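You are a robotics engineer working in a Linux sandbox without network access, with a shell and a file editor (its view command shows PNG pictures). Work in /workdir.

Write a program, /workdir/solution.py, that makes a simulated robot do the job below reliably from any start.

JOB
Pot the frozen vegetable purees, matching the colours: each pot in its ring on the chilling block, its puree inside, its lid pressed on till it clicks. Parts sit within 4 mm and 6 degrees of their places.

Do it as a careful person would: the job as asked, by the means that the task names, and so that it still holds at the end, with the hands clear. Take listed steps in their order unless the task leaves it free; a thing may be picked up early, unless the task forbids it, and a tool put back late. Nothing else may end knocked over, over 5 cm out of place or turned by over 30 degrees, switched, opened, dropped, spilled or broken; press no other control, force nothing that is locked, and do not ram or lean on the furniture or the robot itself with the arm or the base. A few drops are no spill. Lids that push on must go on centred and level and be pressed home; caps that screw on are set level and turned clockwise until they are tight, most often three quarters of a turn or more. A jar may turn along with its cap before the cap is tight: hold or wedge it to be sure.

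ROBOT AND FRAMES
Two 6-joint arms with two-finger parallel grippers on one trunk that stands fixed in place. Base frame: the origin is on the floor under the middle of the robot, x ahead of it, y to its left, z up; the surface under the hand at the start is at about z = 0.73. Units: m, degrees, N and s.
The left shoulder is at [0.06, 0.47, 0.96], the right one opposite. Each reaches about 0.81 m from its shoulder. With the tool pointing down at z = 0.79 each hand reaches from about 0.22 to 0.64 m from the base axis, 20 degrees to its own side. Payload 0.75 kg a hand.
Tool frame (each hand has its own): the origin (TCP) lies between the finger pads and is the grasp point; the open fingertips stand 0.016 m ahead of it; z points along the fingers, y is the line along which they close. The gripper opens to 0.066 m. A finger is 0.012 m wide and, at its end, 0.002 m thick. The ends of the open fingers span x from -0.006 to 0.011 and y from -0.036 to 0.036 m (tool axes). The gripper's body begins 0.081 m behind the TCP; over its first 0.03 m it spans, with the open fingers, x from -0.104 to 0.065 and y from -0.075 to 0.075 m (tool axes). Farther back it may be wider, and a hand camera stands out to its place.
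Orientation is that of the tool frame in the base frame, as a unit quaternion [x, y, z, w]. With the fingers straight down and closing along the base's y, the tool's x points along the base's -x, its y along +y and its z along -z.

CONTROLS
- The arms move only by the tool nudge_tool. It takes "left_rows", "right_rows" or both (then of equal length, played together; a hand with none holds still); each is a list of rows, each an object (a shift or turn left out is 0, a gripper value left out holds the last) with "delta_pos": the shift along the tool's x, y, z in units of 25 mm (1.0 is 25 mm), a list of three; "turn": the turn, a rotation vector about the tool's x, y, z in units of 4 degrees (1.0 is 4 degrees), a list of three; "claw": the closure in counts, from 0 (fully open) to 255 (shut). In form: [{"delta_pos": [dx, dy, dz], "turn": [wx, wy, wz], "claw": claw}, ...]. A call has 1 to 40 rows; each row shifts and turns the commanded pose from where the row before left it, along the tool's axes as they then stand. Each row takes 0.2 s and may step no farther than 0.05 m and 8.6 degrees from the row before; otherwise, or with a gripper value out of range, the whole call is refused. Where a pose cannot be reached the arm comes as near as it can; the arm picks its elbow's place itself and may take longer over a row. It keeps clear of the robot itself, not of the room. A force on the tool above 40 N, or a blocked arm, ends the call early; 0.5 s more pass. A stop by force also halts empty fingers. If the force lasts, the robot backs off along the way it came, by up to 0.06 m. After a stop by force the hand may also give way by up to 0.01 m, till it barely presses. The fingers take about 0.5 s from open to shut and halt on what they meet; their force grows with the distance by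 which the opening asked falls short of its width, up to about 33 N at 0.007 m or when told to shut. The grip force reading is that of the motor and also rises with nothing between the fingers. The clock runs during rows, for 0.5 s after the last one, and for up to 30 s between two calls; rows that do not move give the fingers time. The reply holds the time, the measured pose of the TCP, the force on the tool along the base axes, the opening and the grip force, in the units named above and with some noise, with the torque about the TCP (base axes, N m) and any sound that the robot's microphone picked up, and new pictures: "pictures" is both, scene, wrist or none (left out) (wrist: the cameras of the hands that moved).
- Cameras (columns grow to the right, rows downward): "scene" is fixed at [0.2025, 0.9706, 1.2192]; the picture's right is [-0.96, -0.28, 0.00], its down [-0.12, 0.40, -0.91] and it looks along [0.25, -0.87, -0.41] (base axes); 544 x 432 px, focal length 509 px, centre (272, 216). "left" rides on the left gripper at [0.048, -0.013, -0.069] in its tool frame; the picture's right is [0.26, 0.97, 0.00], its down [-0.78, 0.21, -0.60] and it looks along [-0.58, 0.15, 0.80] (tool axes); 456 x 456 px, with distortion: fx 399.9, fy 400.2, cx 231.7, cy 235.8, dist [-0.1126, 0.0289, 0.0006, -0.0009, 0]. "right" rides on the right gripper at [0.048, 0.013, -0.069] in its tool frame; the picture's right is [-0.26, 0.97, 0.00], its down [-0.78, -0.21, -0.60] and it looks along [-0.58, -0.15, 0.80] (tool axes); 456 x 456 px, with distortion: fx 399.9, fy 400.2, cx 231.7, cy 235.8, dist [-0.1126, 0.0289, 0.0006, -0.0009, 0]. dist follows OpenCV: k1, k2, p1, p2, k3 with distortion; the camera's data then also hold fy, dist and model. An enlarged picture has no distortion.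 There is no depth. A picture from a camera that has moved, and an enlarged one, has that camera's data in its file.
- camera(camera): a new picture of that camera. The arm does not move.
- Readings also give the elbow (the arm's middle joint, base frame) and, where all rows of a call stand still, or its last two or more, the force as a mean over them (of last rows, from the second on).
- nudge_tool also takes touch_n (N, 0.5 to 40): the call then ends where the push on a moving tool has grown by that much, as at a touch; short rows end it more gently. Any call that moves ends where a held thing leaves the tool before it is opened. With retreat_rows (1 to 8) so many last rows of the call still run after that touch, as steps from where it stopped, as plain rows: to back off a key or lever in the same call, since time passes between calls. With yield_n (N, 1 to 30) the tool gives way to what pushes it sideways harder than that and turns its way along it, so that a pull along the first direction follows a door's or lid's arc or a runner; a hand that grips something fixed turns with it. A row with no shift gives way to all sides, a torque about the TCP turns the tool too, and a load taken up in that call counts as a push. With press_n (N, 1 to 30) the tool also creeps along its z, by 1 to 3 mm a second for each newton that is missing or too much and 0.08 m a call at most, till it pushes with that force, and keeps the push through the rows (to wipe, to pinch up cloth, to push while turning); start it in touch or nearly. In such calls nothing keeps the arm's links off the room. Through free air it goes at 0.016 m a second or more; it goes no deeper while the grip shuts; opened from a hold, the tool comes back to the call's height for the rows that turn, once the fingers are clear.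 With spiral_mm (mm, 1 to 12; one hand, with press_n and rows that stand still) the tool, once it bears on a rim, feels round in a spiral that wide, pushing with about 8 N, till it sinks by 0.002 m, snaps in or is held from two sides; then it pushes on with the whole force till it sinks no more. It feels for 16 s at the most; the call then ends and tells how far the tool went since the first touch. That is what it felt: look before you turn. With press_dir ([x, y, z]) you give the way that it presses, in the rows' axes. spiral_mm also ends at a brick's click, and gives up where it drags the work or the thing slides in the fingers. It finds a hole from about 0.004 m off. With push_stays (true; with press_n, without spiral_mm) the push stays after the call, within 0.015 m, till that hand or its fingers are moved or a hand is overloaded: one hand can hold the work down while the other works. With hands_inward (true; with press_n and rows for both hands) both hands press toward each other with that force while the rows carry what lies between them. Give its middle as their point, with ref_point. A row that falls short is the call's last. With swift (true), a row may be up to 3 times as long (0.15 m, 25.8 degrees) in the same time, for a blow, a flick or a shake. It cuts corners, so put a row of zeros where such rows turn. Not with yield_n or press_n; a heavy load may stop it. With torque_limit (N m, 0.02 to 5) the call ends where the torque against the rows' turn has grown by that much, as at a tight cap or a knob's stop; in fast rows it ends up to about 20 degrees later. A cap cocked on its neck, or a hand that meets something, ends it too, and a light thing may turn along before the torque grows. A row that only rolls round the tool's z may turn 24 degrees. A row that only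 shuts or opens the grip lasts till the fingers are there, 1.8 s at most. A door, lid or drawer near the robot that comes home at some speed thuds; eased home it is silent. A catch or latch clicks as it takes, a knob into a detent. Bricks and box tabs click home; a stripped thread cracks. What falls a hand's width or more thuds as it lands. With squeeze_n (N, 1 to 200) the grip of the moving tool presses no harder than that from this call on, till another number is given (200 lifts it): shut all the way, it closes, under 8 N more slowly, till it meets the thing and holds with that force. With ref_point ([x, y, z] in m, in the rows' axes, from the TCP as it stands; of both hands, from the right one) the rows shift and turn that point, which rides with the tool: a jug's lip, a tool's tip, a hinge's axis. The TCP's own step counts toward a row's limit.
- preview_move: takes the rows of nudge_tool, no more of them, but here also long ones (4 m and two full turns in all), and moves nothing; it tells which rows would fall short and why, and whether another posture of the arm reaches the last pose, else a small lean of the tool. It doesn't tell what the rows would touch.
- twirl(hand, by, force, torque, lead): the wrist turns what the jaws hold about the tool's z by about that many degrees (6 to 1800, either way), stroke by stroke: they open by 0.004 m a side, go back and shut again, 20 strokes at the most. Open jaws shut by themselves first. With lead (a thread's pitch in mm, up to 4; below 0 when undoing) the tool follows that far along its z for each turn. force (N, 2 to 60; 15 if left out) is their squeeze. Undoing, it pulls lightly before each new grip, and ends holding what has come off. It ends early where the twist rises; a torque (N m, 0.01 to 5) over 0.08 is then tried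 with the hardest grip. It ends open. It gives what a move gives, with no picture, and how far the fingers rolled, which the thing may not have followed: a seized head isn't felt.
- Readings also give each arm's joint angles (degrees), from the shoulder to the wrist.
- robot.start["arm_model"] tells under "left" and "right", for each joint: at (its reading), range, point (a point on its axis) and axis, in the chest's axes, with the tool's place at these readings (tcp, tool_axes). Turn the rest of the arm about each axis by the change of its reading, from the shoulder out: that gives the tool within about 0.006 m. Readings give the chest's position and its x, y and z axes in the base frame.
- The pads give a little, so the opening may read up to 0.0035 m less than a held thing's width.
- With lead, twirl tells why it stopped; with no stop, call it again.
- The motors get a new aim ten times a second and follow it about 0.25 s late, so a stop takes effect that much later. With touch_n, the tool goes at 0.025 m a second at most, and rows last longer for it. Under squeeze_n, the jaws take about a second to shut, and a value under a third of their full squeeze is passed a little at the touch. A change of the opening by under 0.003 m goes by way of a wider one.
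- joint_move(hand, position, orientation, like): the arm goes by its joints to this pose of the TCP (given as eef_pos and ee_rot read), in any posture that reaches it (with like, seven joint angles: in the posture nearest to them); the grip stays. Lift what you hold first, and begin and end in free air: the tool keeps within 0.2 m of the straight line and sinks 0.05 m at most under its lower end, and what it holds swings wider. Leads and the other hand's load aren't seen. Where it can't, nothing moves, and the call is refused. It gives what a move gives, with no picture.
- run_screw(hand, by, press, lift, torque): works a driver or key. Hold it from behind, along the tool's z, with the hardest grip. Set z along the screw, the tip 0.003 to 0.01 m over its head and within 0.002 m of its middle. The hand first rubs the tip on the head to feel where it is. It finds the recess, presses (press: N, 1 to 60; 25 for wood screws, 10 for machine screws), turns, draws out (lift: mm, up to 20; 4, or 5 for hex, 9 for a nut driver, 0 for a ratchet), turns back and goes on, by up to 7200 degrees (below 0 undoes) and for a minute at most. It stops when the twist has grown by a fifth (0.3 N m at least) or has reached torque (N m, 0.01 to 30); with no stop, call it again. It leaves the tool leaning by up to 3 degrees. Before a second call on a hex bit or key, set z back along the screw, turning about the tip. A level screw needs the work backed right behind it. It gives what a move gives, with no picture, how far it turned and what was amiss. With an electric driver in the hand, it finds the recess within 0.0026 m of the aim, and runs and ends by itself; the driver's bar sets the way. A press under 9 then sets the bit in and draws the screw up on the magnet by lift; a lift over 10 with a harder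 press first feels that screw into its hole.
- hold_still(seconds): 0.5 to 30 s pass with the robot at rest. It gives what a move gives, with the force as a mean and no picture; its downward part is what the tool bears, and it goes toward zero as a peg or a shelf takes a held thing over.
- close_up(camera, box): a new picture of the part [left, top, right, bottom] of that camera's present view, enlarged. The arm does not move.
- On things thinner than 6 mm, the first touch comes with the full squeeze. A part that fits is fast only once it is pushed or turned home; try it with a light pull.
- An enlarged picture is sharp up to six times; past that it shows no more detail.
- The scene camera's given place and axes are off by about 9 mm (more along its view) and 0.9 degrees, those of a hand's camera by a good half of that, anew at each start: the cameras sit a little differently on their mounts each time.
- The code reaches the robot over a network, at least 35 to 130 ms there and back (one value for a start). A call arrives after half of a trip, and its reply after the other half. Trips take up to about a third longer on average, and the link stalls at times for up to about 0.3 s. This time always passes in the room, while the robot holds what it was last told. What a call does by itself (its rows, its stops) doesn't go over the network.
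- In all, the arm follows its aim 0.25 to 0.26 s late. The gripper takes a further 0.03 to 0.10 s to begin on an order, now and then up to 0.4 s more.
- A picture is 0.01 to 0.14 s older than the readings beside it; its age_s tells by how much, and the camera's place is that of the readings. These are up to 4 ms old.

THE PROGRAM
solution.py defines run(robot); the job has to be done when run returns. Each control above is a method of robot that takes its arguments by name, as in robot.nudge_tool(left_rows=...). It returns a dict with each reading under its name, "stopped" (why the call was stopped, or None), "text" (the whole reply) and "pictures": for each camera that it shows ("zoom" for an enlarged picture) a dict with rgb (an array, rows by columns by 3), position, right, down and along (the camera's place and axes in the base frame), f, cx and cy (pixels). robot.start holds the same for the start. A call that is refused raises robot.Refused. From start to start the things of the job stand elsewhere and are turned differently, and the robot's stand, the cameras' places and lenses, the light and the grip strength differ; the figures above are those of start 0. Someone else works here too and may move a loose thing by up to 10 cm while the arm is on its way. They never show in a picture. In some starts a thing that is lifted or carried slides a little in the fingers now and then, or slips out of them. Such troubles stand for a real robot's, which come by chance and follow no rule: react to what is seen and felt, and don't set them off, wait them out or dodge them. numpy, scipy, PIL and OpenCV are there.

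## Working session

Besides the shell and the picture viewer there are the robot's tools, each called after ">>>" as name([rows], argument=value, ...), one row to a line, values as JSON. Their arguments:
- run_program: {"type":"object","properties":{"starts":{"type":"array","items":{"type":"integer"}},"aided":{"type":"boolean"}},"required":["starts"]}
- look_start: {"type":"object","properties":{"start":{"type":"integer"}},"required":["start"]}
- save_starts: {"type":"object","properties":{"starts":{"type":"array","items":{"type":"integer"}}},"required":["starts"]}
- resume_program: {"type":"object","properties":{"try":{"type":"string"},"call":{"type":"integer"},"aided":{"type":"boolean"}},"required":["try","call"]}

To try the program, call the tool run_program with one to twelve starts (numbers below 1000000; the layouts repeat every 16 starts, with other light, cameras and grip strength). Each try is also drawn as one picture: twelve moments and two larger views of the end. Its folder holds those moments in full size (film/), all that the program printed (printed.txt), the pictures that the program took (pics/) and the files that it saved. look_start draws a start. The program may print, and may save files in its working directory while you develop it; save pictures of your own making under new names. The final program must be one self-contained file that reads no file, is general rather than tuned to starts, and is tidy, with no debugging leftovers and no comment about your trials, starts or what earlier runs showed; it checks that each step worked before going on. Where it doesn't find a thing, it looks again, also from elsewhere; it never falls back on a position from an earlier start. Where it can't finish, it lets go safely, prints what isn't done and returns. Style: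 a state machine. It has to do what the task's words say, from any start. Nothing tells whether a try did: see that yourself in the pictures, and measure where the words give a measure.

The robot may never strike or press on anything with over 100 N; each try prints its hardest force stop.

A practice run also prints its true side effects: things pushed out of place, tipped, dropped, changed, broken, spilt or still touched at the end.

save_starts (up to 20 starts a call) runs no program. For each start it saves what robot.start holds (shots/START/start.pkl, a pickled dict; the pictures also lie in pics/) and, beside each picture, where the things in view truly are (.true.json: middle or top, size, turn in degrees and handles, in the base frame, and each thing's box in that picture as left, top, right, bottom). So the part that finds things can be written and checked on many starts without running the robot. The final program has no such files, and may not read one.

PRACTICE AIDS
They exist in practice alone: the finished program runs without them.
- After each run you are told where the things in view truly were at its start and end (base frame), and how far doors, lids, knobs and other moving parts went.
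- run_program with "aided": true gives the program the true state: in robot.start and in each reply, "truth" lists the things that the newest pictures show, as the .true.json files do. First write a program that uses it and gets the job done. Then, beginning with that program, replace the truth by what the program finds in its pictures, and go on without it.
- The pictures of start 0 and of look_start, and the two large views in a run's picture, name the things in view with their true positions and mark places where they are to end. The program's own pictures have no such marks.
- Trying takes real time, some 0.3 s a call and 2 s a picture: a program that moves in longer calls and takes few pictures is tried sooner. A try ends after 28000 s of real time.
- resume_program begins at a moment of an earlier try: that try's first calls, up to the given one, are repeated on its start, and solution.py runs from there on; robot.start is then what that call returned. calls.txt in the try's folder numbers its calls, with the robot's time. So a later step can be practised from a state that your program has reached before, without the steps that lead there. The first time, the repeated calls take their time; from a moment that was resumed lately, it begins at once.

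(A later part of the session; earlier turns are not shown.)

```bash
cd /workdir/dev; python3 - <<'E'
import sys;sys.argv=['','018']
exec(open('r_trials.py').read().split("if __name__")[0])
for t in sorted(T,key=lambda t:t['k']):
    if 'sweep' in t['k'] and 'm2' in t and t['m2'][2]>=3:
        print(t['run'],t['n'],t['k'][0],'e%.0f t%3.0f'%(t['elbow'],t['turn']),np.array(t['m0']),np.array(t['m1']),np.array(t['m2']),t['share'],np.array(t['s0'][:5]),np.array(t['s1'][:5]),np.array(t['s2'][:5]),'p%.0f'%t.get('pivot',0))
print(np.histogram([abs(t['turn']) for t in T],[0,10,20,30,45,60,180]))
E
```

```text
16 291 5 e56 t 16 [-3.8  0.8 17.7] [ 0.6  1.9 10.8] [ 4.7  0.3  8.7] 1.0 [-2.8  0.4 38.0  3.0  0.0] [ 1.0  2.0 31.0  2.0  0.0] [ 3.8  1.6 29.0  5.0  1.0] p1
17 307 5 e74 t-33 [-3.0  0.3 16.4] [-0.1 -0.3  8.4] [ 1.0  0.4  3.9] 0.5 [-3.0  0.3 35.0  4.0  0.0] [-2.0  0.2 27.0 10.0  4.0] [-1.0  0.1 23.0 14.0  0.0] p0
19 250 5 e53 t-22 [-3.5 -0.1 17.4] [ 1.6  2.7 12.0] [ 5.5  3.7 10.2] 0.5 [-4.4 -0.9 37.0  5.0  0.0] [-0.4  2.2 32.0  6.0  0.0] [ 1.8  2.6 30.0  2.0  0.0] p6
22 524 5 e82 t 33 [-2.7 -0.7 17.5] [-0.9 -1.3  9.0] [ 2.2 -2.4  8.8] 0.5 [-3.0 -0.1 37.0  4.0  0.0] [-2.0  1.0 28.0  4.0  3.0] [-1.0 -0.0 27.0  5.0  5.0] p1
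23 303 5 e54 t 53 [-2.3  0.6 17.3] [-1.3  0.0  7.9] [ 0.3 -0.7  7.4] 0.5 [ nan  nan  nan  nan  nan] [ nan  nan  nan  nan  nan] [ nan  nan  nan  nan  nan] p6
24 291 5 e66 t-103 [-2.8  0.3 18.1] [ 0.1  4.9  9.7] [ 0.1  5.7  8.1] 1.0 [-4.0  1.0 39.0  5.0  0.0] [-1.6  5.4 30.0  2.0  0.0] [-1.6  5.4 30.0  1.0  0.0] p1
31 246 5 e85 t 84 [-3.3 -0.0 17.1] [-2.8 -1.7  8.1] [-1.7 -2.9  6.2] 0.5 [-4.4 -1.0 39.0  3.0  0.0] [-3.9 -3.1 30.0  2.0  0.0] [-3.3 -3.9 29.0  0.0  0.0] p4
31 390 5 e62 t 93 [-3.4 -0.7 18.0] [-0.0 -1.8  9.2] [ 1.1 -2.1  7.1] 1.0 [-4.4 -0.8 38.0  4.0  0.0] [-1.0 -2.0 29.0  4.0  0.0] [-0.4 -2.8 28.0  2.0  1.0] p0
31 606 5 e51 t 93 [-2.9  0.2 15.4] [-3.5 -2.4  9.5] [-2.4 -3.1  8.1] 1.0 [ nan  nan  nan  nan  0.0] [ nan  nan  nan  nan  0.0] [ nan  nan  nan  nan  1.0] p1
31 687 5 e55 t 42 [-2.6 -0.5 18.2] [-0.1 -3.0 12.3] [ 1.9 -3.9 10.0] 1.0 [ nan  nan  nan  nan  0.0] [ nan  nan  nan  nan  0.0] [ nan  nan  nan  nan  1.0] p6
16 602 8 e67 t 22 [-3.6  0.9 20.5] [-0.6 -0.7 10.2] [ 0.7 -1.4  5.5] 1.0 [-3.4  1.1 40.0  7.0  0.0] [-1.0 -0.3 30.0  7.0  0.0] [-1.0 -0.3 25.0  8.0  1.0] p0
17 724 8 e75 t 32 [-2.9 -0.0 20.0] [-2.7 -1.1  9.2] [ 0.1 -0.9  6.5] 1.0 [ nan  nan  nan  nan  0.0] [ nan  nan  nan  nan  0.0] [ nan  nan  nan  nan  1.0] p6
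18 656 8 e61 t 33 [-3.2 -0.7 20.1] [ 0.5 -1.9 10.5] [ 2.6 -1.4  3.6] 0.5 [ nan  nan  nan  nan  0.0] [ nan  nan  nan  nan  0.0] [ nan  nan  nan  nan  1.0] p1
19 400 8 e58 t 16 [-3.6  0.9 16.6] [ 1.5 -0.1  8.2] [ 4.2 -1.8  8.0] 0.5 [-5.0  0.5 38.0  8.0  0.0] [-3.3  1.5 28.0  8.0  3.0] [-1.4  0.3 27.0  9.0  5.0] p1
21 595 8 e64 t-12 [-3.1 -0.4 17.3] [-0.3  1.1  7.8] [ 2.2  0.7  7.5] 1.0 [-4.2 -0.2 37.0  7.0  0.0] [-4.3  1.3 28.0  7.0  0.0] [-2.9  1.3 26.0  9.0  2.0] p0
22 610 8 e61 t 16 [-4.0  0.6 19.1] [ 0.9 -2.0 16.2] [ 1.8 -2.3 11.9] 1.0 [ nan  nan  nan  nan  0.0] [ nan  nan  nan  nan  0.0] [ nan  nan  nan  nan  0.0] p0
23 281 8 e65 t 53 [-4.0 -0.0 20.3] [-3.0 -1.4 12.0] [-1.5 -1.9 11.5] 1.0 [ nan  nan  nan  nan  nan] [ nan  nan  nan  nan  nan] [ nan  nan  nan  nan  nan] p4
25 649 8 e74 t-12 [-3.6  0.7 17.9] [ 1.4 -0.4  9.1] [ 3.1 -0.7  7.3] 1.0 [-4.3  1.3 38.0  6.0  0.0] [-1.4 -0.0 27.0  6.0  5.0] [-0.7  0.7 25.0 11.0  7.0] p0
(array([ 33, 160,  65,  95,  11,  31]), array([  0,  10,  20,  30,  45,  60, 180]))
```

```bash
cd /workdir && wc -l src/*.py dev/*.py && cat build.sh && cat src/a_base.py
```

```text
   279 src/a_base.py
   215 src/b_view.py
   313 src/c_scene.py
   247 src/d_hand.py
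   145 src/e_bench.py
   171 src/f_plan.py
   415 src/g_job.py
    20 dev/aimset.py
    17 dev/b_far.py
    12 dev/b_held.py
    12 dev/bench.py
    51 dev/blk.py
    20 dev/check.py
    43 dev/cover.py
    16 dev/d_aim.py
    21 dev/dump.py
    25 dev/dyn.py
     7 dev/dyn2.py
    21 dev/dyn3.py
    11 dev/ed.py
    29 dev/emod.py
    31 dev/exp.py
    68 dev/fing.py
    19 dev/fric.py
    20 dev/hand.py
    41 dev/kin.py
  1786 dev/lib.py
     9 dev/logs.py
    22 dev/mkset.py
    53 dev/off.py
    13 dev/pics.py
    59 dev/pnp.py
    28 dev/r_aim.py
    23 dev/r_aim2.py
    15 dev/r_aim3.py
    29 dev/r_far.py
    12 dev/r_lid.py
    20 dev/r_seat.py
    14 dev/r_slip.py
    29 dev/r_spiral.py
    11 dev/r_trials.py
    19 dev/r_u.py
    58 dev/rec.py
    30 dev/replay.py
    21 dev/show.py
    11 dev/snap.py
  1603 dev/sol011.py
    26 dev/stiff.py
    30 dev/t_aim.py
    20 dev/t_bad.py
    20 dev/t_blk.py
     6 dev/t_cam.py
    15 dev/t_card.py
     6 dev/t_far.py
    23 dev/t_feat.py
    13 dev/t_floor.py
    20 dev/t_hand.py
    10 dev/t_hand2.py
    12 dev/t_lid.py
    12 dev/t_map.py
    17 dev/t_off.py
    16 dev/t_parts.py
    24 dev/t_plan.py
    27 dev/t_plan2.py
    13 dev/t_polar.py
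    16 dev/t_press.py
    14 dev/t_pu.py
    20 dev/t_pu2.py
    21 dev/t_pu3.py
    16 dev/t_pu4.py
    16 dev/t_rd.py
     6 dev/t_rep.py
    13 dev/t_ring.py
     8 dev/t_roll.py
    23 dev/t_rule.py
    20 dev/t_shape.py
    11 dev/t_surv.py
    10 dev/t_wall.py
    20 dev/x_dyn.py
    77 dev/x_grasp.py
    29 dev/x_jit.py
    27 dev/x_lid.py
    70 dev/x_press.py
    21 dev/x_prev.py
    37 dev/x_roll.py
    13 dev/x_survey.py
  6932 total
#!/bin/bash
# build.sh            -> final file;  build.sh dev [extra.py] -> with recording (and another run())
cd /workdir; cat src/[a-z]_*.py > dev/lib.py
cp dev/lib.py solution.py; echo "def note(*a): pass" >> dev/lib.py
if [ "$1" = dev ]; then
  [ -n "$2" ] && cat "$2" >> solution.py
  cat dev/rec.py | sed 1d >> solution.py; echo "run = recorded(run)" >> solution.py
fi
python3 -m py_compile solution.py
"""Pots six frozen purees: each pot in its ring, its puree inside, its lid pressed on.

The hands work leaning outward with their cameras on top, so that each camera looks down between
its fingers. Every part is found and measured as a solid of revolution fitted to picture edges.
A part that no single arm can both fetch and deliver is set down between the arms and taken anew.
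Units are metres and radians; poses are (position, rotation matrix) pairs in the base frame.
"""
from collections import Counter, defaultdict
from contextlib import suppress
from copy import copy
from dataclasses import dataclass, field, replace
from enum import Enum, auto
from functools import cache
from itertools import product

import cv2
import numpy as np
from scipy.optimize import linear_sum_assignment
from scipy.spatial.transform import Rotation

DEG = np.pi / 180
UP = np.array([0.0, 0.0, 1.0])

# ---------------------------------------------------------------- the work

TABLE_Z = 0.730
BOARD_Z = 0.739
BOARDS = [(np.array([0.533, y]), np.array([0.142, 0.140])) for y in (0.305, -0.305)]  # middle and half size
WALL_Y = -0.632
CARD_FOOT_X, CARD_HALF_WIDTH, CARD_LEAN = 0.683, 0.215, 27 * DEG
BLOCK_Z = 0.750
BLOCK_HALF = np.array([0.125, 0.085])
RING_CENTRES = np.array([[x, y, 0.0] for y in (0.0421, -0.0421) for x in (0.0823, 0.0, -0.0823)])
RING_OUTER, RING_INNER = 0.0345, 0.0276
COLOURS = ("red", "green", "orange", "purple", "white", "yellow")  # in the instruction card's order
HUES = {"red": 0.0, "orange": 23.0, "yellow": 47.0, "green": 100.0, "purple": 288.0}


@dataclass(frozen=True)
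class Shape:
    """A solid of revolution; heights on it count from its underside."""
    name: str
    radius: float
    height: float
    profile: tuple      # (radius, height) of the circles whose hull it is, from the bottom up
    marks: tuple        # (radius, height) of the circles that show on its top
    cavity: tuple       # its radius and the heights of its mouth and its floor, if there is one
    grip_height: float  # where the lowest corner of the fingertips goes
    entry_z: float      # z of its underside where it enters its seat,
    seat_z: float       # and where it then rests


POT = Shape("pot", 0.0255, 0.044, ((0.0235, 0.0), (0.0255, 0.003), (0.0255, 0.0425), (0.0245, 0.044)),
            marks=(), cavity=(0.02235, 0.044, 0.003), grip_height=0.028, entry_z=0.750, seat_z=0.736)
PUREE = Shape("puree", 0.0195, 0.031, ((0.018, 0.0), (0.0195, 0.004), (0.0195, 0.0265), (0.0181, 0.031)),
              marks=((0.0181, 0.031),), cavity=(), grip_height=0.016, entry_z=0.780, seat_z=0.739)
LID = Shape("lid", 0.0287, 0.0155, ((0.0287, 0.0), (0.0287, 0.013), (0.027, 0.0155)),
            marks=((0.0194, 0.0155), (0.0210, 0.0155)), cavity=(0.0258, 0.0, 0.012),
            grip_height=0.003, entry_z=0.780, seat_z=0.770)
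SHAPES = (POT, PUREE, LID)
FILLED_POT = replace(POT, marks=((0.02235, 0.044),), cavity=())

# ---------------------------------------------------------------- the robot

SHOULDERS = {"left": np.array([0.06, 0.47, 0.96]), "right": np.array([0.06, -0.47, 0.96])}
UPPER_ARM, FOREARM, HAND_LENGTH, ELBOW_BEND = 0.3059, 0.300, 0.1998, 11.31 * DEG
FULL_OPENING = 0.066
# The edge of one finger as its camera sees it, in tool axes, with y counted from the pad.
FINGER_EDGE = np.array([[0.0144, 0.0171, -0.0189], [0.0075, 0.0016, 0.016], [0.0075, 0.0, 0.016],
                        [-0.0025, 0.0, 0.016], [-0.0185, 0.0044, -0.0289]])
FINGER_ROOT = np.array([[x, y, -0.050] for x in (0.028, -0.027) for y in (0.007, 0.028)])
FINGER_CORNER = np.array([-0.0025, 0.0, 0.016])
# Points on the open hand, in tool axes, each with the room it needs around it.
HAND_HULL = np.array([[x, side * y, z, room] for side in (1, -1) for xs, ys, z, room in (
    ((-0.005, 0.008), (0.035,), 0.016, 0.001),              # fingertips
    ((-0.012, 0.012), (0.036, 0.044), -0.006, 0.003),       # fingers
    ((-0.019, 0.015), (0.038, 0.051), -0.028, 0.003),
    ((-0.028, 0.028), (0.040, 0.061), -0.050, 0.005),
    ((-0.024, 0.033), (0.015, 0.045, 0.076), -0.075, 0.008),  # rail
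    ((-0.104, -0.08, -0.055), (0.007, 0.022), -0.097, 0.010),  # housing
    ((-0.114,), (0.007, 0.022), -0.122, 0.010),
    ((0.066,), (0.022,), -0.075, 0.010),                    # camera
    ((-0.045, 0.045), (0.035,), -0.200, 0.010),             # wrist
) for x in xs for y in ys])
PLATFORM_X, PLATFORM_Z = 0.19, 0.85


# ---------------------------------------------------------------- geometry

def unit(v):
    return v / np.linalg.norm(v, axis=-1, keepdims=True)


def rotation(vector):
    return cv2.Rodrigues(np.array(vector, float))[0]


def rotation_vector(matrix):
    return Rotation.from_matrix(matrix).as_rotvec()


def about_y(a):
    c, s = np.cos(a), np.sin(a)
    return np.array([[c, 0, s], [0, 1, 0], [-s, 0, c]])


def about_z(a):
    c, s = np.cos(a), np.sin(a)
    return np.array([[c, -s, 0], [s, c, 0], [0, 0, 1]])


def cross(a, b):
    return np.array([a[1] * b[2] - a[2] * b[1], a[2] * b[0] - a[0] * b[2], a[0] * b[1] - a[1] * b[0]])


def angle_between(a, b):
    return np.arctan2(np.linalg.norm(cross(a, b)), np.dot(a, b))


def swing(a, b):
    """The shortest rotation that takes direction a to direction b."""
    normal = cross(a, b) + [1e-12, 0, 0]
    return rotation(unit(normal) * angle_between(a, b))


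def circle(radius, height=0.0, count=72):
    a = np.linspace(0, 2 * np.pi, count, endpoint=False)
    return np.column_stack([radius * np.cos(a), radius * np.sin(a), np.full(count, height)])


def flat_distance(a, b):
    return float(np.hypot(a[0] - b[0], a[1] - b[1]))


def raised(pose, rise, direction=UP):
    return pose[0] + rise * direction, pose[1]


def leaning(heading, lean):
    """Tool axes for fingers that point down and, by `lean`, toward `heading`, with the camera on top."""
    return about_z(heading) @ about_y(-lean) @ np.diag([1.0, -1.0, -1.0])


def box_distance(points, middle, half):
    """How far points lie outside a level rectangle; below zero inside it."""
    beyond = np.abs(points[..., :2] - middle) - half
    return np.linalg.norm(np.maximum(beyond, 0), axis=-1) + np.minimum(beyond.max(axis=-1), 0)


def ground_under(place):
    return BOARD_Z if min(box_distance(place, *board) for board in BOARDS) < 0 else TABLE_Z


def card_distance(points):
    """How far points lie in front of the instruction card, or beside it."""
    ahead = CARD_FOOT_X + (points[..., 2] - TABLE_Z) * np.tan(CARD_LEAN) - points[..., 0]
    return np.maximum(ahead * np.cos(CARD_LEAN), np.abs(points[..., 1]) - CARD_HALF_WIDTH)


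def wall_distance(points):
    return points[..., 1] - WALL_Y


def hull_at(pose):
    return HAND_HULL[:, :3] @ pose[1].T + pose[0]


# ---------------------------------------------------------------- kinematics

def bearing(side, point):
    offset = point - SHOULDERS[side]
    return np.arctan2(offset[1], offset[0])


def chain(side, q):
    """The six joint axes, a point on each, and the tool's pose, at joint angles q."""
    waist = about_z(q[0])
    shoulder = SHOULDERS[side]
    elbow = shoulder + waist @ about_y(q[1] + ELBOW_BEND) @ UP * UPPER_ARM
    forearm = waist @ about_y(q[1] + q[2])
    wrist = elbow + forearm[:, 2] * FOREARM
    rolled = forearm @ about_z(q[3])
    tool = rolled @ about_y(q[4]) @ about_z(q[5])
    axes = np.array([UP, waist[:, 1], waist[:, 1], forearm[:, 2], rolled[:, 1], tool[:, 2]])
    return axes, np.array([shoulder, shoulder, elbow, wrist, wrist, wrist]), (wrist + HAND_LENGTH * tool[:, 2], tool)


def forward(side, q):
    return chain(side, q)[2]


def jacobian(side, q):
    axes, points, (tcp, _) = chain(side, q)
    return np.vstack([np.cross(axes, tcp - points).T, axes.T])


def arm_angles(out, up):
    """Shoulder and elbow angles that put the wrist so far out from and above the shoulder."""
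    bend = np.arccos(np.clip((out ** 2 + up ** 2 - UPPER_ARM ** 2 - FOREARM ** 2) / (2 * UPPER_ARM * FOREARM), -1, 1))
    rise = np.arctan2(out, up) - np.arctan2(FOREARM * np.sin(bend), UPPER_ARM + FOREARM * np.cos(bend))
    return rise - ELBOW_BEND, bend + ELBOW_BEND


def inverse(side, pose):
    """Joint angles for a pose; beyond reach, the arm is stretched toward it."""
    position, tool = pose
    wrist = position - HAND_LENGTH * tool[:, 2] - SHOULDERS[side]
    waist = np.arctan2(wrist[1], wrist[0])
    shoulder, elbow = arm_angles(np.hypot(wrist[0], wrist[1]), wrist[2])
    m = (about_z(waist) @ about_y(shoulder + elbow)).T @ tool
    return np.array([waist, shoulder, elbow, np.arctan2(m[1, 2], m[0, 2]),
                     np.arccos(np.clip(m[2, 2], -1, 1)), np.arctan2(m[2, 1], -m[2, 0])])


class Calibration:
    """Running estimate of where the block stands and of how both arms' readings differ from the truth.

    Each arm's error is linear in joint offsets, joint sag, and offsets of its hand and its base.
    """
    TERMS = 22
    UNMODELLED = np.diag(np.r_[[0.0004] * 3, [0.15 * DEG] * 3, [1e-6] * 3] ** 2)

    def __init__(self):
        self.forget()

    def forget(self):
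        self.state = np.zeros(2 * self.TERMS + 3)
        self.spread = np.eye(len(self.state))

    @property
    def block(self):
        return self.state[-3:]

    def release_block(self, guess):
        """Forgets the block's place and starts again from a rough (x, y, yaw)."""
        self.state[-3:] = guess
        self.spread[-3:], self.spread[:, -3:] = 0, 0
        self.spread[-3:, -3:] = np.diag([0.03 ** 2, 0.03 ** 2, (10 * DEG) ** 2])

    def loosen_block(self):
        """Allows for the block having been nudged."""
        self.spread[-3:, -3:] += np.diag([0.0006 ** 2, 0.0006 ** 2, (0.2 * DEG) ** 2])

    def sensitivity(self, side, reading):
        """The map from the state to the hand's shift, the hand's turn and the block's place."""
        position, tool = reading
        joints = jacobian(side, inverse(side, reading))
        eye, zero = np.eye(3), np.zeros((3, 3))
        terms = np.hstack([joints * [0.012, 0.012, 0.012, 0.035, 0.035, 0.035], (joints * joints[2])[:, 1:5] * 0.02,
                           np.vstack([tool * 0.002, zero]), np.vstack([zero, tool * 0.015]),
                           np.vstack([eye * 0.003, zero]),
                           np.vstack([np.cross(eye, position - SHOULDERS[side]).T, eye]) * 0.006])
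        matrix = np.zeros((9, len(self.state)))
        first = 0 if side == "left" else self.TERMS
        matrix[:6, first:first + self.TERMS] = terms
        matrix[6:, -3:] = eye
        return matrix

    def expect(self, side, reading):
        matrix = self.sensitivity(side, reading)
        return matrix @ self.state, matrix @ self.spread @ matrix.T + self.UNMODELLED

    def absorb(self, side, reading, fitted, fitted_spread):
        """Takes in a picture's fit that began from `expect`."""
        expected, spread = self.expect(side, reading)
        gain = np.linalg.solve(spread, self.sensitivity(side, reading) @ self.spread).T
        self.state = self.state + gain @ (fitted - expected)
        self.spread = self.spread - gain @ (spread - fitted_spread) @ gain.T

    def true_pose(self, side, reading):
        error = self.sensitivity(side, reading) @ self.state
        return reading[0] + error[:3], rotation(error[3:6]) @ reading[1]

    def reading_for(self, side, pose, rounds=3):
        reading = pose
        for _ in range(rounds):
            error = self.sensitivity(side, reading) @ self.state
            reading = pose[0] - error[:3], rotation(-error[3:6]) @ pose[1]
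        return reading
```

```bash
cd /workdir && cat src/d_hand.py
```

```text
# ---------------------------------------------------------------- one arm

class Trouble(Exception):
    """A step did not work out; the job looks at the scene again before it goes on."""


def reading_of(reply, side):
    return np.array(reply[f"{side}_eef_pos"], float), Rotation.from_quat(reply[f"{side}_ee_rot"]).as_matrix()


def camera_pose(picture):
    axes = np.column_stack([picture["right"], picture["down"], picture["along"]])
    return np.array(picture["position"], float), Rotation.from_matrix(axes).as_matrix()


def claw_for(opening):
    return int(np.clip(round(255 * (1 - opening / FULL_OPENING)), 0, 255))


class Hand:
    """One arm with its gripper and camera. Poses going in and out are true poses.

    Friction lets each joint rest anywhere in a band around its command. The hand keeps track of the
    command and of both ends of each band, and leads every joint by the end it is moving toward.
    """
    ROW_SHIFT, ROW_TURN = 0.045, 8.0 * DEG
    LEARNING = np.array([0.2, 0.6, 0.4, 0.0, 0.0, 0.0])
    SHOULDER_STOP = 69.8 * DEG
    DRAW_IN = np.array([0.0, -1.0, 2.1, 0.0, -1.1, 0.0])  # eases the shoulder off its stop, keeping the hand's height
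    TAKE_UP = np.array([0.6, 0.35, 0.0, 0.15, 0.15, 0.0]) * DEG  # the most friction that one inch takes up
    COMPLIANCE = np.array([0.3, 0.3, 0.33, 0.5, 0.35, 0.5])  # degrees a joint gives for each N m
    STUCK_BELOW = np.array([0.025, 0.025, 0.04, 0.2, 0.1, 0.3]) * DEG

    def __init__(self, robot, side, calibration):
        self.robot, self.side, self.calibration = robot, side, calibration
        self.outward = 1.0 if side == "left" else -1.0
        self.reply = robot.start
        picture = robot.start["pictures"][side]
        self.lens = Lens(picture)
        (position, tool), (eye, axes) = self.reading, camera_pose(picture)
        self.mount = self.given_mount = tool.T @ (eye - position), tool.T @ axes
        self.command = self.reading
        self.adrift = False  # the command is known only roughly, as after a stop
        self.band_shift = np.zeros((2, 6))

    @property
    def reading(self):
        return reading_of(self.reply, self.side)

    @property
    def pose(self):
        return self.calibration.true_pose(self.side, self.reading)

    @property
    def joints(self):
        return inverse(self.side, self.reading)

    @property
    def opening(self):
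        return float(self.reply[f"{self.side}_opening"])

    def joints_for(self, pose, rounds=3):
        return inverse(self.side, self.calibration.reading_for(self.side, pose, rounds))

    def miss(self, pose, point=FINGER_CORNER):
        """How far a point that rides with the tool is from where this pose would put it."""
        position, tool = self.pose
        return position + tool @ point - pose[0] - pose[1] @ point

    def band(self, q):
        """Joint angle minus command, for joints that are rising (first row) and falling (second row)."""
        reach = flat_distance(forward(self.side, q)[0], SHOULDERS[self.side])
        return np.array([[-0.28, 0.9 * reach, 0.0, -0.25, -0.1, -0.4],
                         [0.28, 3.3 * reach, 1.1, 0.25, 0.3, 0.4]]) * DEG + self.band_shift

    def picture(self):
        """A new picture, with the hand's reading and opening."""
        return self.robot.camera(camera=self.side)["pictures"][self.side]["rgb"], self.reading, self.opening

    def view(self, picture):
        rgb, reading, opening = picture
        return View(rgb, self.lens, self.mount, self.side, reading, self.calibration.true_pose(self.side, reading), opening)

    def look(self):
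        return self.view(self.picture())

    def send(self, rows):
        for first in range(0, len(rows), 40):
            self.reply = self.robot.nudge_tool(**{f"{self.side}_rows": rows[first:first + 40]})
            if self.reply["stopped"]:
                self.command, self.adrift = self.reading, True
                raise Trouble(self.reply["stopped"])

    def rows_through(self, commands):
        rows = []
        for q in commands:
            position, tool = forward(self.side, q)
            shift, turn = position - self.command[0], rotation_vector(self.command[1].T @ tool)
            count = int(max(np.linalg.norm(shift) / self.ROW_SHIFT, np.linalg.norm(turn) / self.ROW_TURN)) + 1
            for k in range(count):
                axes = self.command[1] @ rotation(turn * k / count)
                rows.append({"delta_pos": (axes.T @ shift / count / 0.025).tolist(),
                             "turn": (turn / count / (4 * DEG)).tolist()})
            self.command = position, tool
        return rows

    def follow(self, path, opening=None, learn=True):
        """Takes the joints through a list of angles, leading each by its friction."""
        reached, command = self.joints, inverse(self.side, self.command)
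        heading, run = np.zeros(6), np.zeros(6)
        commands = []
        for q in path:
            q = q + max(q[1] - self.SHOULDER_STOP, 0) * self.DRAW_IN
            moves = np.abs(q - reached) > self.STUCK_BELOW
            now = np.where(moves, np.sign(q - reached), heading)
            run = np.where(now == heading, run, 0) + moves * np.abs(q - reached)
            heading, reached = now, np.where(moves, q, reached)
            rising, falling = self.band(q)
            command = np.where(moves, q - np.where(heading > 0, rising, falling), command)
            commands.append(command)
        rows = self.rows_through(commands) + [{}]
        if opening is not None:
            rows[0]["claw"] = claw_for(opening)
        self.send(rows)
        if learn:
            q = self.joints
            lag, band = q - command, self.band(q)
            for end, direction in enumerate((1, -1)):
                slid = (heading == direction) & (run > 0.5 * DEG)
                self.band_shift[end] += self.LEARNING * slid * np.clip(lag - band[end], -DEG, DEG)

    def swing_path(self, goal, bow):
        """Joint angles that swing the hand about the shoulder, drawn in by `bow` on the way and never dipping."""
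        def spread_out(q):
            _, points, (tcp, _) = chain(self.side, q)
            wrist = points[3] - SHOULDERS[self.side]
            return np.array([q[0], np.hypot(wrist[0], wrist[1]), wrist[2], q[3], q[1] + q[2] + q[4], q[5], tcp[2]])

        def gather(t):
            waist, out, up, roll, pitch, turn, tcp_z = a + (b - a) * t
            out = max(out - 2 * bow * np.sqrt(max(t * (1 - t), 0)), min(out, 0.2))
            for _ in range(2):
                shoulder, elbow = arm_angles(out, up)
                q = np.array([waist, shoulder, elbow, roll, max(pitch - shoulder - elbow, least_pitch), turn])
                up += tcp_z - forward(self.side, q)[0][2]
            return q

        a, b, least_pitch = spread_out(self.joints), spread_out(goal), min(self.joints[4], goal[4])
        count = int(np.max(np.abs(b - a) / [3.5 * DEG, 0.03, 0.03, 6 * DEG, 5 * DEG, 6 * DEG, 0.03]) + bow / 0.02) + 3
        return [gather(t) for t in eased(count)]

    def travel(self, pose, opening=None):
        """A long move through free air that keeps the hand and its load off the instruction card and the wall."""
        def room(q):
            pose = forward(self.side, q)
            hull = hull_at(pose)
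            return min(card_distance(hull).min(), card_distance(pose[0]) - 0.035, wall_distance(hull).min() + 0.015)

        if self.adrift:
            self.jump(raised(self.pose, 0.01))
        goal = self.joints_for(pose)
        enough = min(0.03, room(self.joints), room(goal)) - 0.003
        paths = [self.swing_path(goal, bow) for bow in (0.0, 0.03, 0.06, 0.09, 0.12)]
        self.follow(max(paths, key=lambda path: min(enough, *map(room, path))), opening)
        if np.linalg.norm(self.miss(pose)) > 0.02:
            raise Trouble("the arm fell short")

    def glide(self, pose, step=0.015, opening=None, learn=True):
        """A straight move, by about `step` a row."""
        start, end = self.reading, self.calibration.reading_for(self.side, pose)
        shift, turn = end[0] - start[0], rotation_vector(end[1] @ start[1].T)
        count = int(max(np.linalg.norm(shift) / step, np.linalg.norm(turn) / (4 * DEG))) + 2
        path = [inverse(self.side, (start[0] + t * shift, rotation(t * turn) @ start[1])) for t in eased(count)]
        self.follow(path, opening, learn)

    def inch(self, miss):
        """Takes back a small miss with the joints that unsettle the arm least; it can sink, but not rise."""
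        q, command = self.joints, inverse(self.side, self.command)
        sinks = miss[2] > 0.002
        share = np.array([1.0, sinks, 0.0, 0.5, 1.5, 0.0])
        turn = -0.8 * share * (np.linalg.pinv(jacobian(self.side, q)[:2 + sinks] * share, 0.03) @ miss[:2 + sinks])
        way, size = np.sign(turn) * (np.abs(turn) > self.STUCK_BELOW / 2), np.abs(turn)
        wanted = way * (q + turn - np.where(way > 0, *self.band(q)) - command)
        self.send(self.rows_through([command + way * np.clip(wanted, 0.6 * size, size + self.TAKE_UP)]) + [{}])

    def line_up(self, pose, tolerance, point=FINGER_CORNER, leeway=0.0035):
        """Brings a point that rides with the tool over its place, and within `leeway` of its height."""
        for step in range(20):
            miss = self.miss(pose, point)
            if np.linalg.norm(miss[:2]) < tolerance * (1 + max(step - 7, 0) / 12) and abs(miss[2]) < leeway:
                note("  steps", step)
                return
            if miss[2] < -leeway or miss[2] > 0.012 or np.linalg.norm(miss[:2]) > 0.006 or step % 8 == 7:
                self.glide(raised(pose, leeway), 0.012)
            else:
                self.inch(miss)
        raise Trouble("the hand would not line up")

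    def lower(self, pose, point=FINGER_CORNER):
        """Goes gently down to a pose that something may keep it from; returns how far above it the hand stays."""
        if self.miss(pose, point)[2] > 0.014:
            self.glide(raised(pose, 0.002), 0.008, learn=False)
        for _ in range(4):
            miss = self.miss(pose, point)
            if miss[2] < 0.0025 and np.linalg.norm(miss[:2]) < 0.0035:
                break
            self.inch(miss)
        return self.miss(pose, point)[2]

    def push_in(self, force, share=1.0):
        """Presses down, feeling round in a small spiral for the way in, and eases off. True at a click.

        The soft arm would slide outward under the load, so the press is aimed the way it gives.
        """
        levers = jacobian(self.side, self.joints)[:3]
        way = unit(share * unit(levers @ (self.COMPLIANCE * levers[2])) + (1 - share) * UP)
        self.reply = self.robot.nudge_tool(**{f"{self.side}_rows": [{}, {}]}, press_n=force, spiral_mm=3.5,
                                           press_dir=(-way @ self.pose[1]).tolist())
        note("  spiral", self.reply["stopped"], self.reply.get("heard"))
        self.command, self.adrift = self.reading, True
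        clicked, q = "snap" in str(self.reply.get("heard", "")), self.joints
        self.send(self.rows_through([q - self.band(q).mean(axis=0)]) + [{}])
        return clicked

    def jump(self, pose):
        """A move by the robot's own joint motion, after which the command is known exactly."""
        reading = self.calibration.reading_for(self.side, pose)
        q = inverse(self.side, reading) / DEG
        like = [-self.outward * q[0], q[1], 0.0, q[2], -self.outward * q[3], q[4], -self.outward * q[5]]
        self.reply = self.robot.joint_move(hand=self.side, position=reading[0].tolist(), like=[float(a) for a in like],
                                           orientation=Rotation.from_matrix(reading[1]).as_quat().tolist())
        self.command, self.adrift = reading, False
        self.band_shift[:] = 0

    def set_fingers(self, opening):
        self.send([{"claw": claw_for(opening)}, {}])

    def grips(self, shape):
        return abs(self.opening - (2 * shape.radius - 0.0015)) < 0.005


def eased(count):
    """Shares of a move done after each of `count` rows, with a gentle start and end."""
    t = np.arange(1, count + 1) / count
    return t - 0.7 * np.sin(2 * np.pi * t) / (2 * np.pi)
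```

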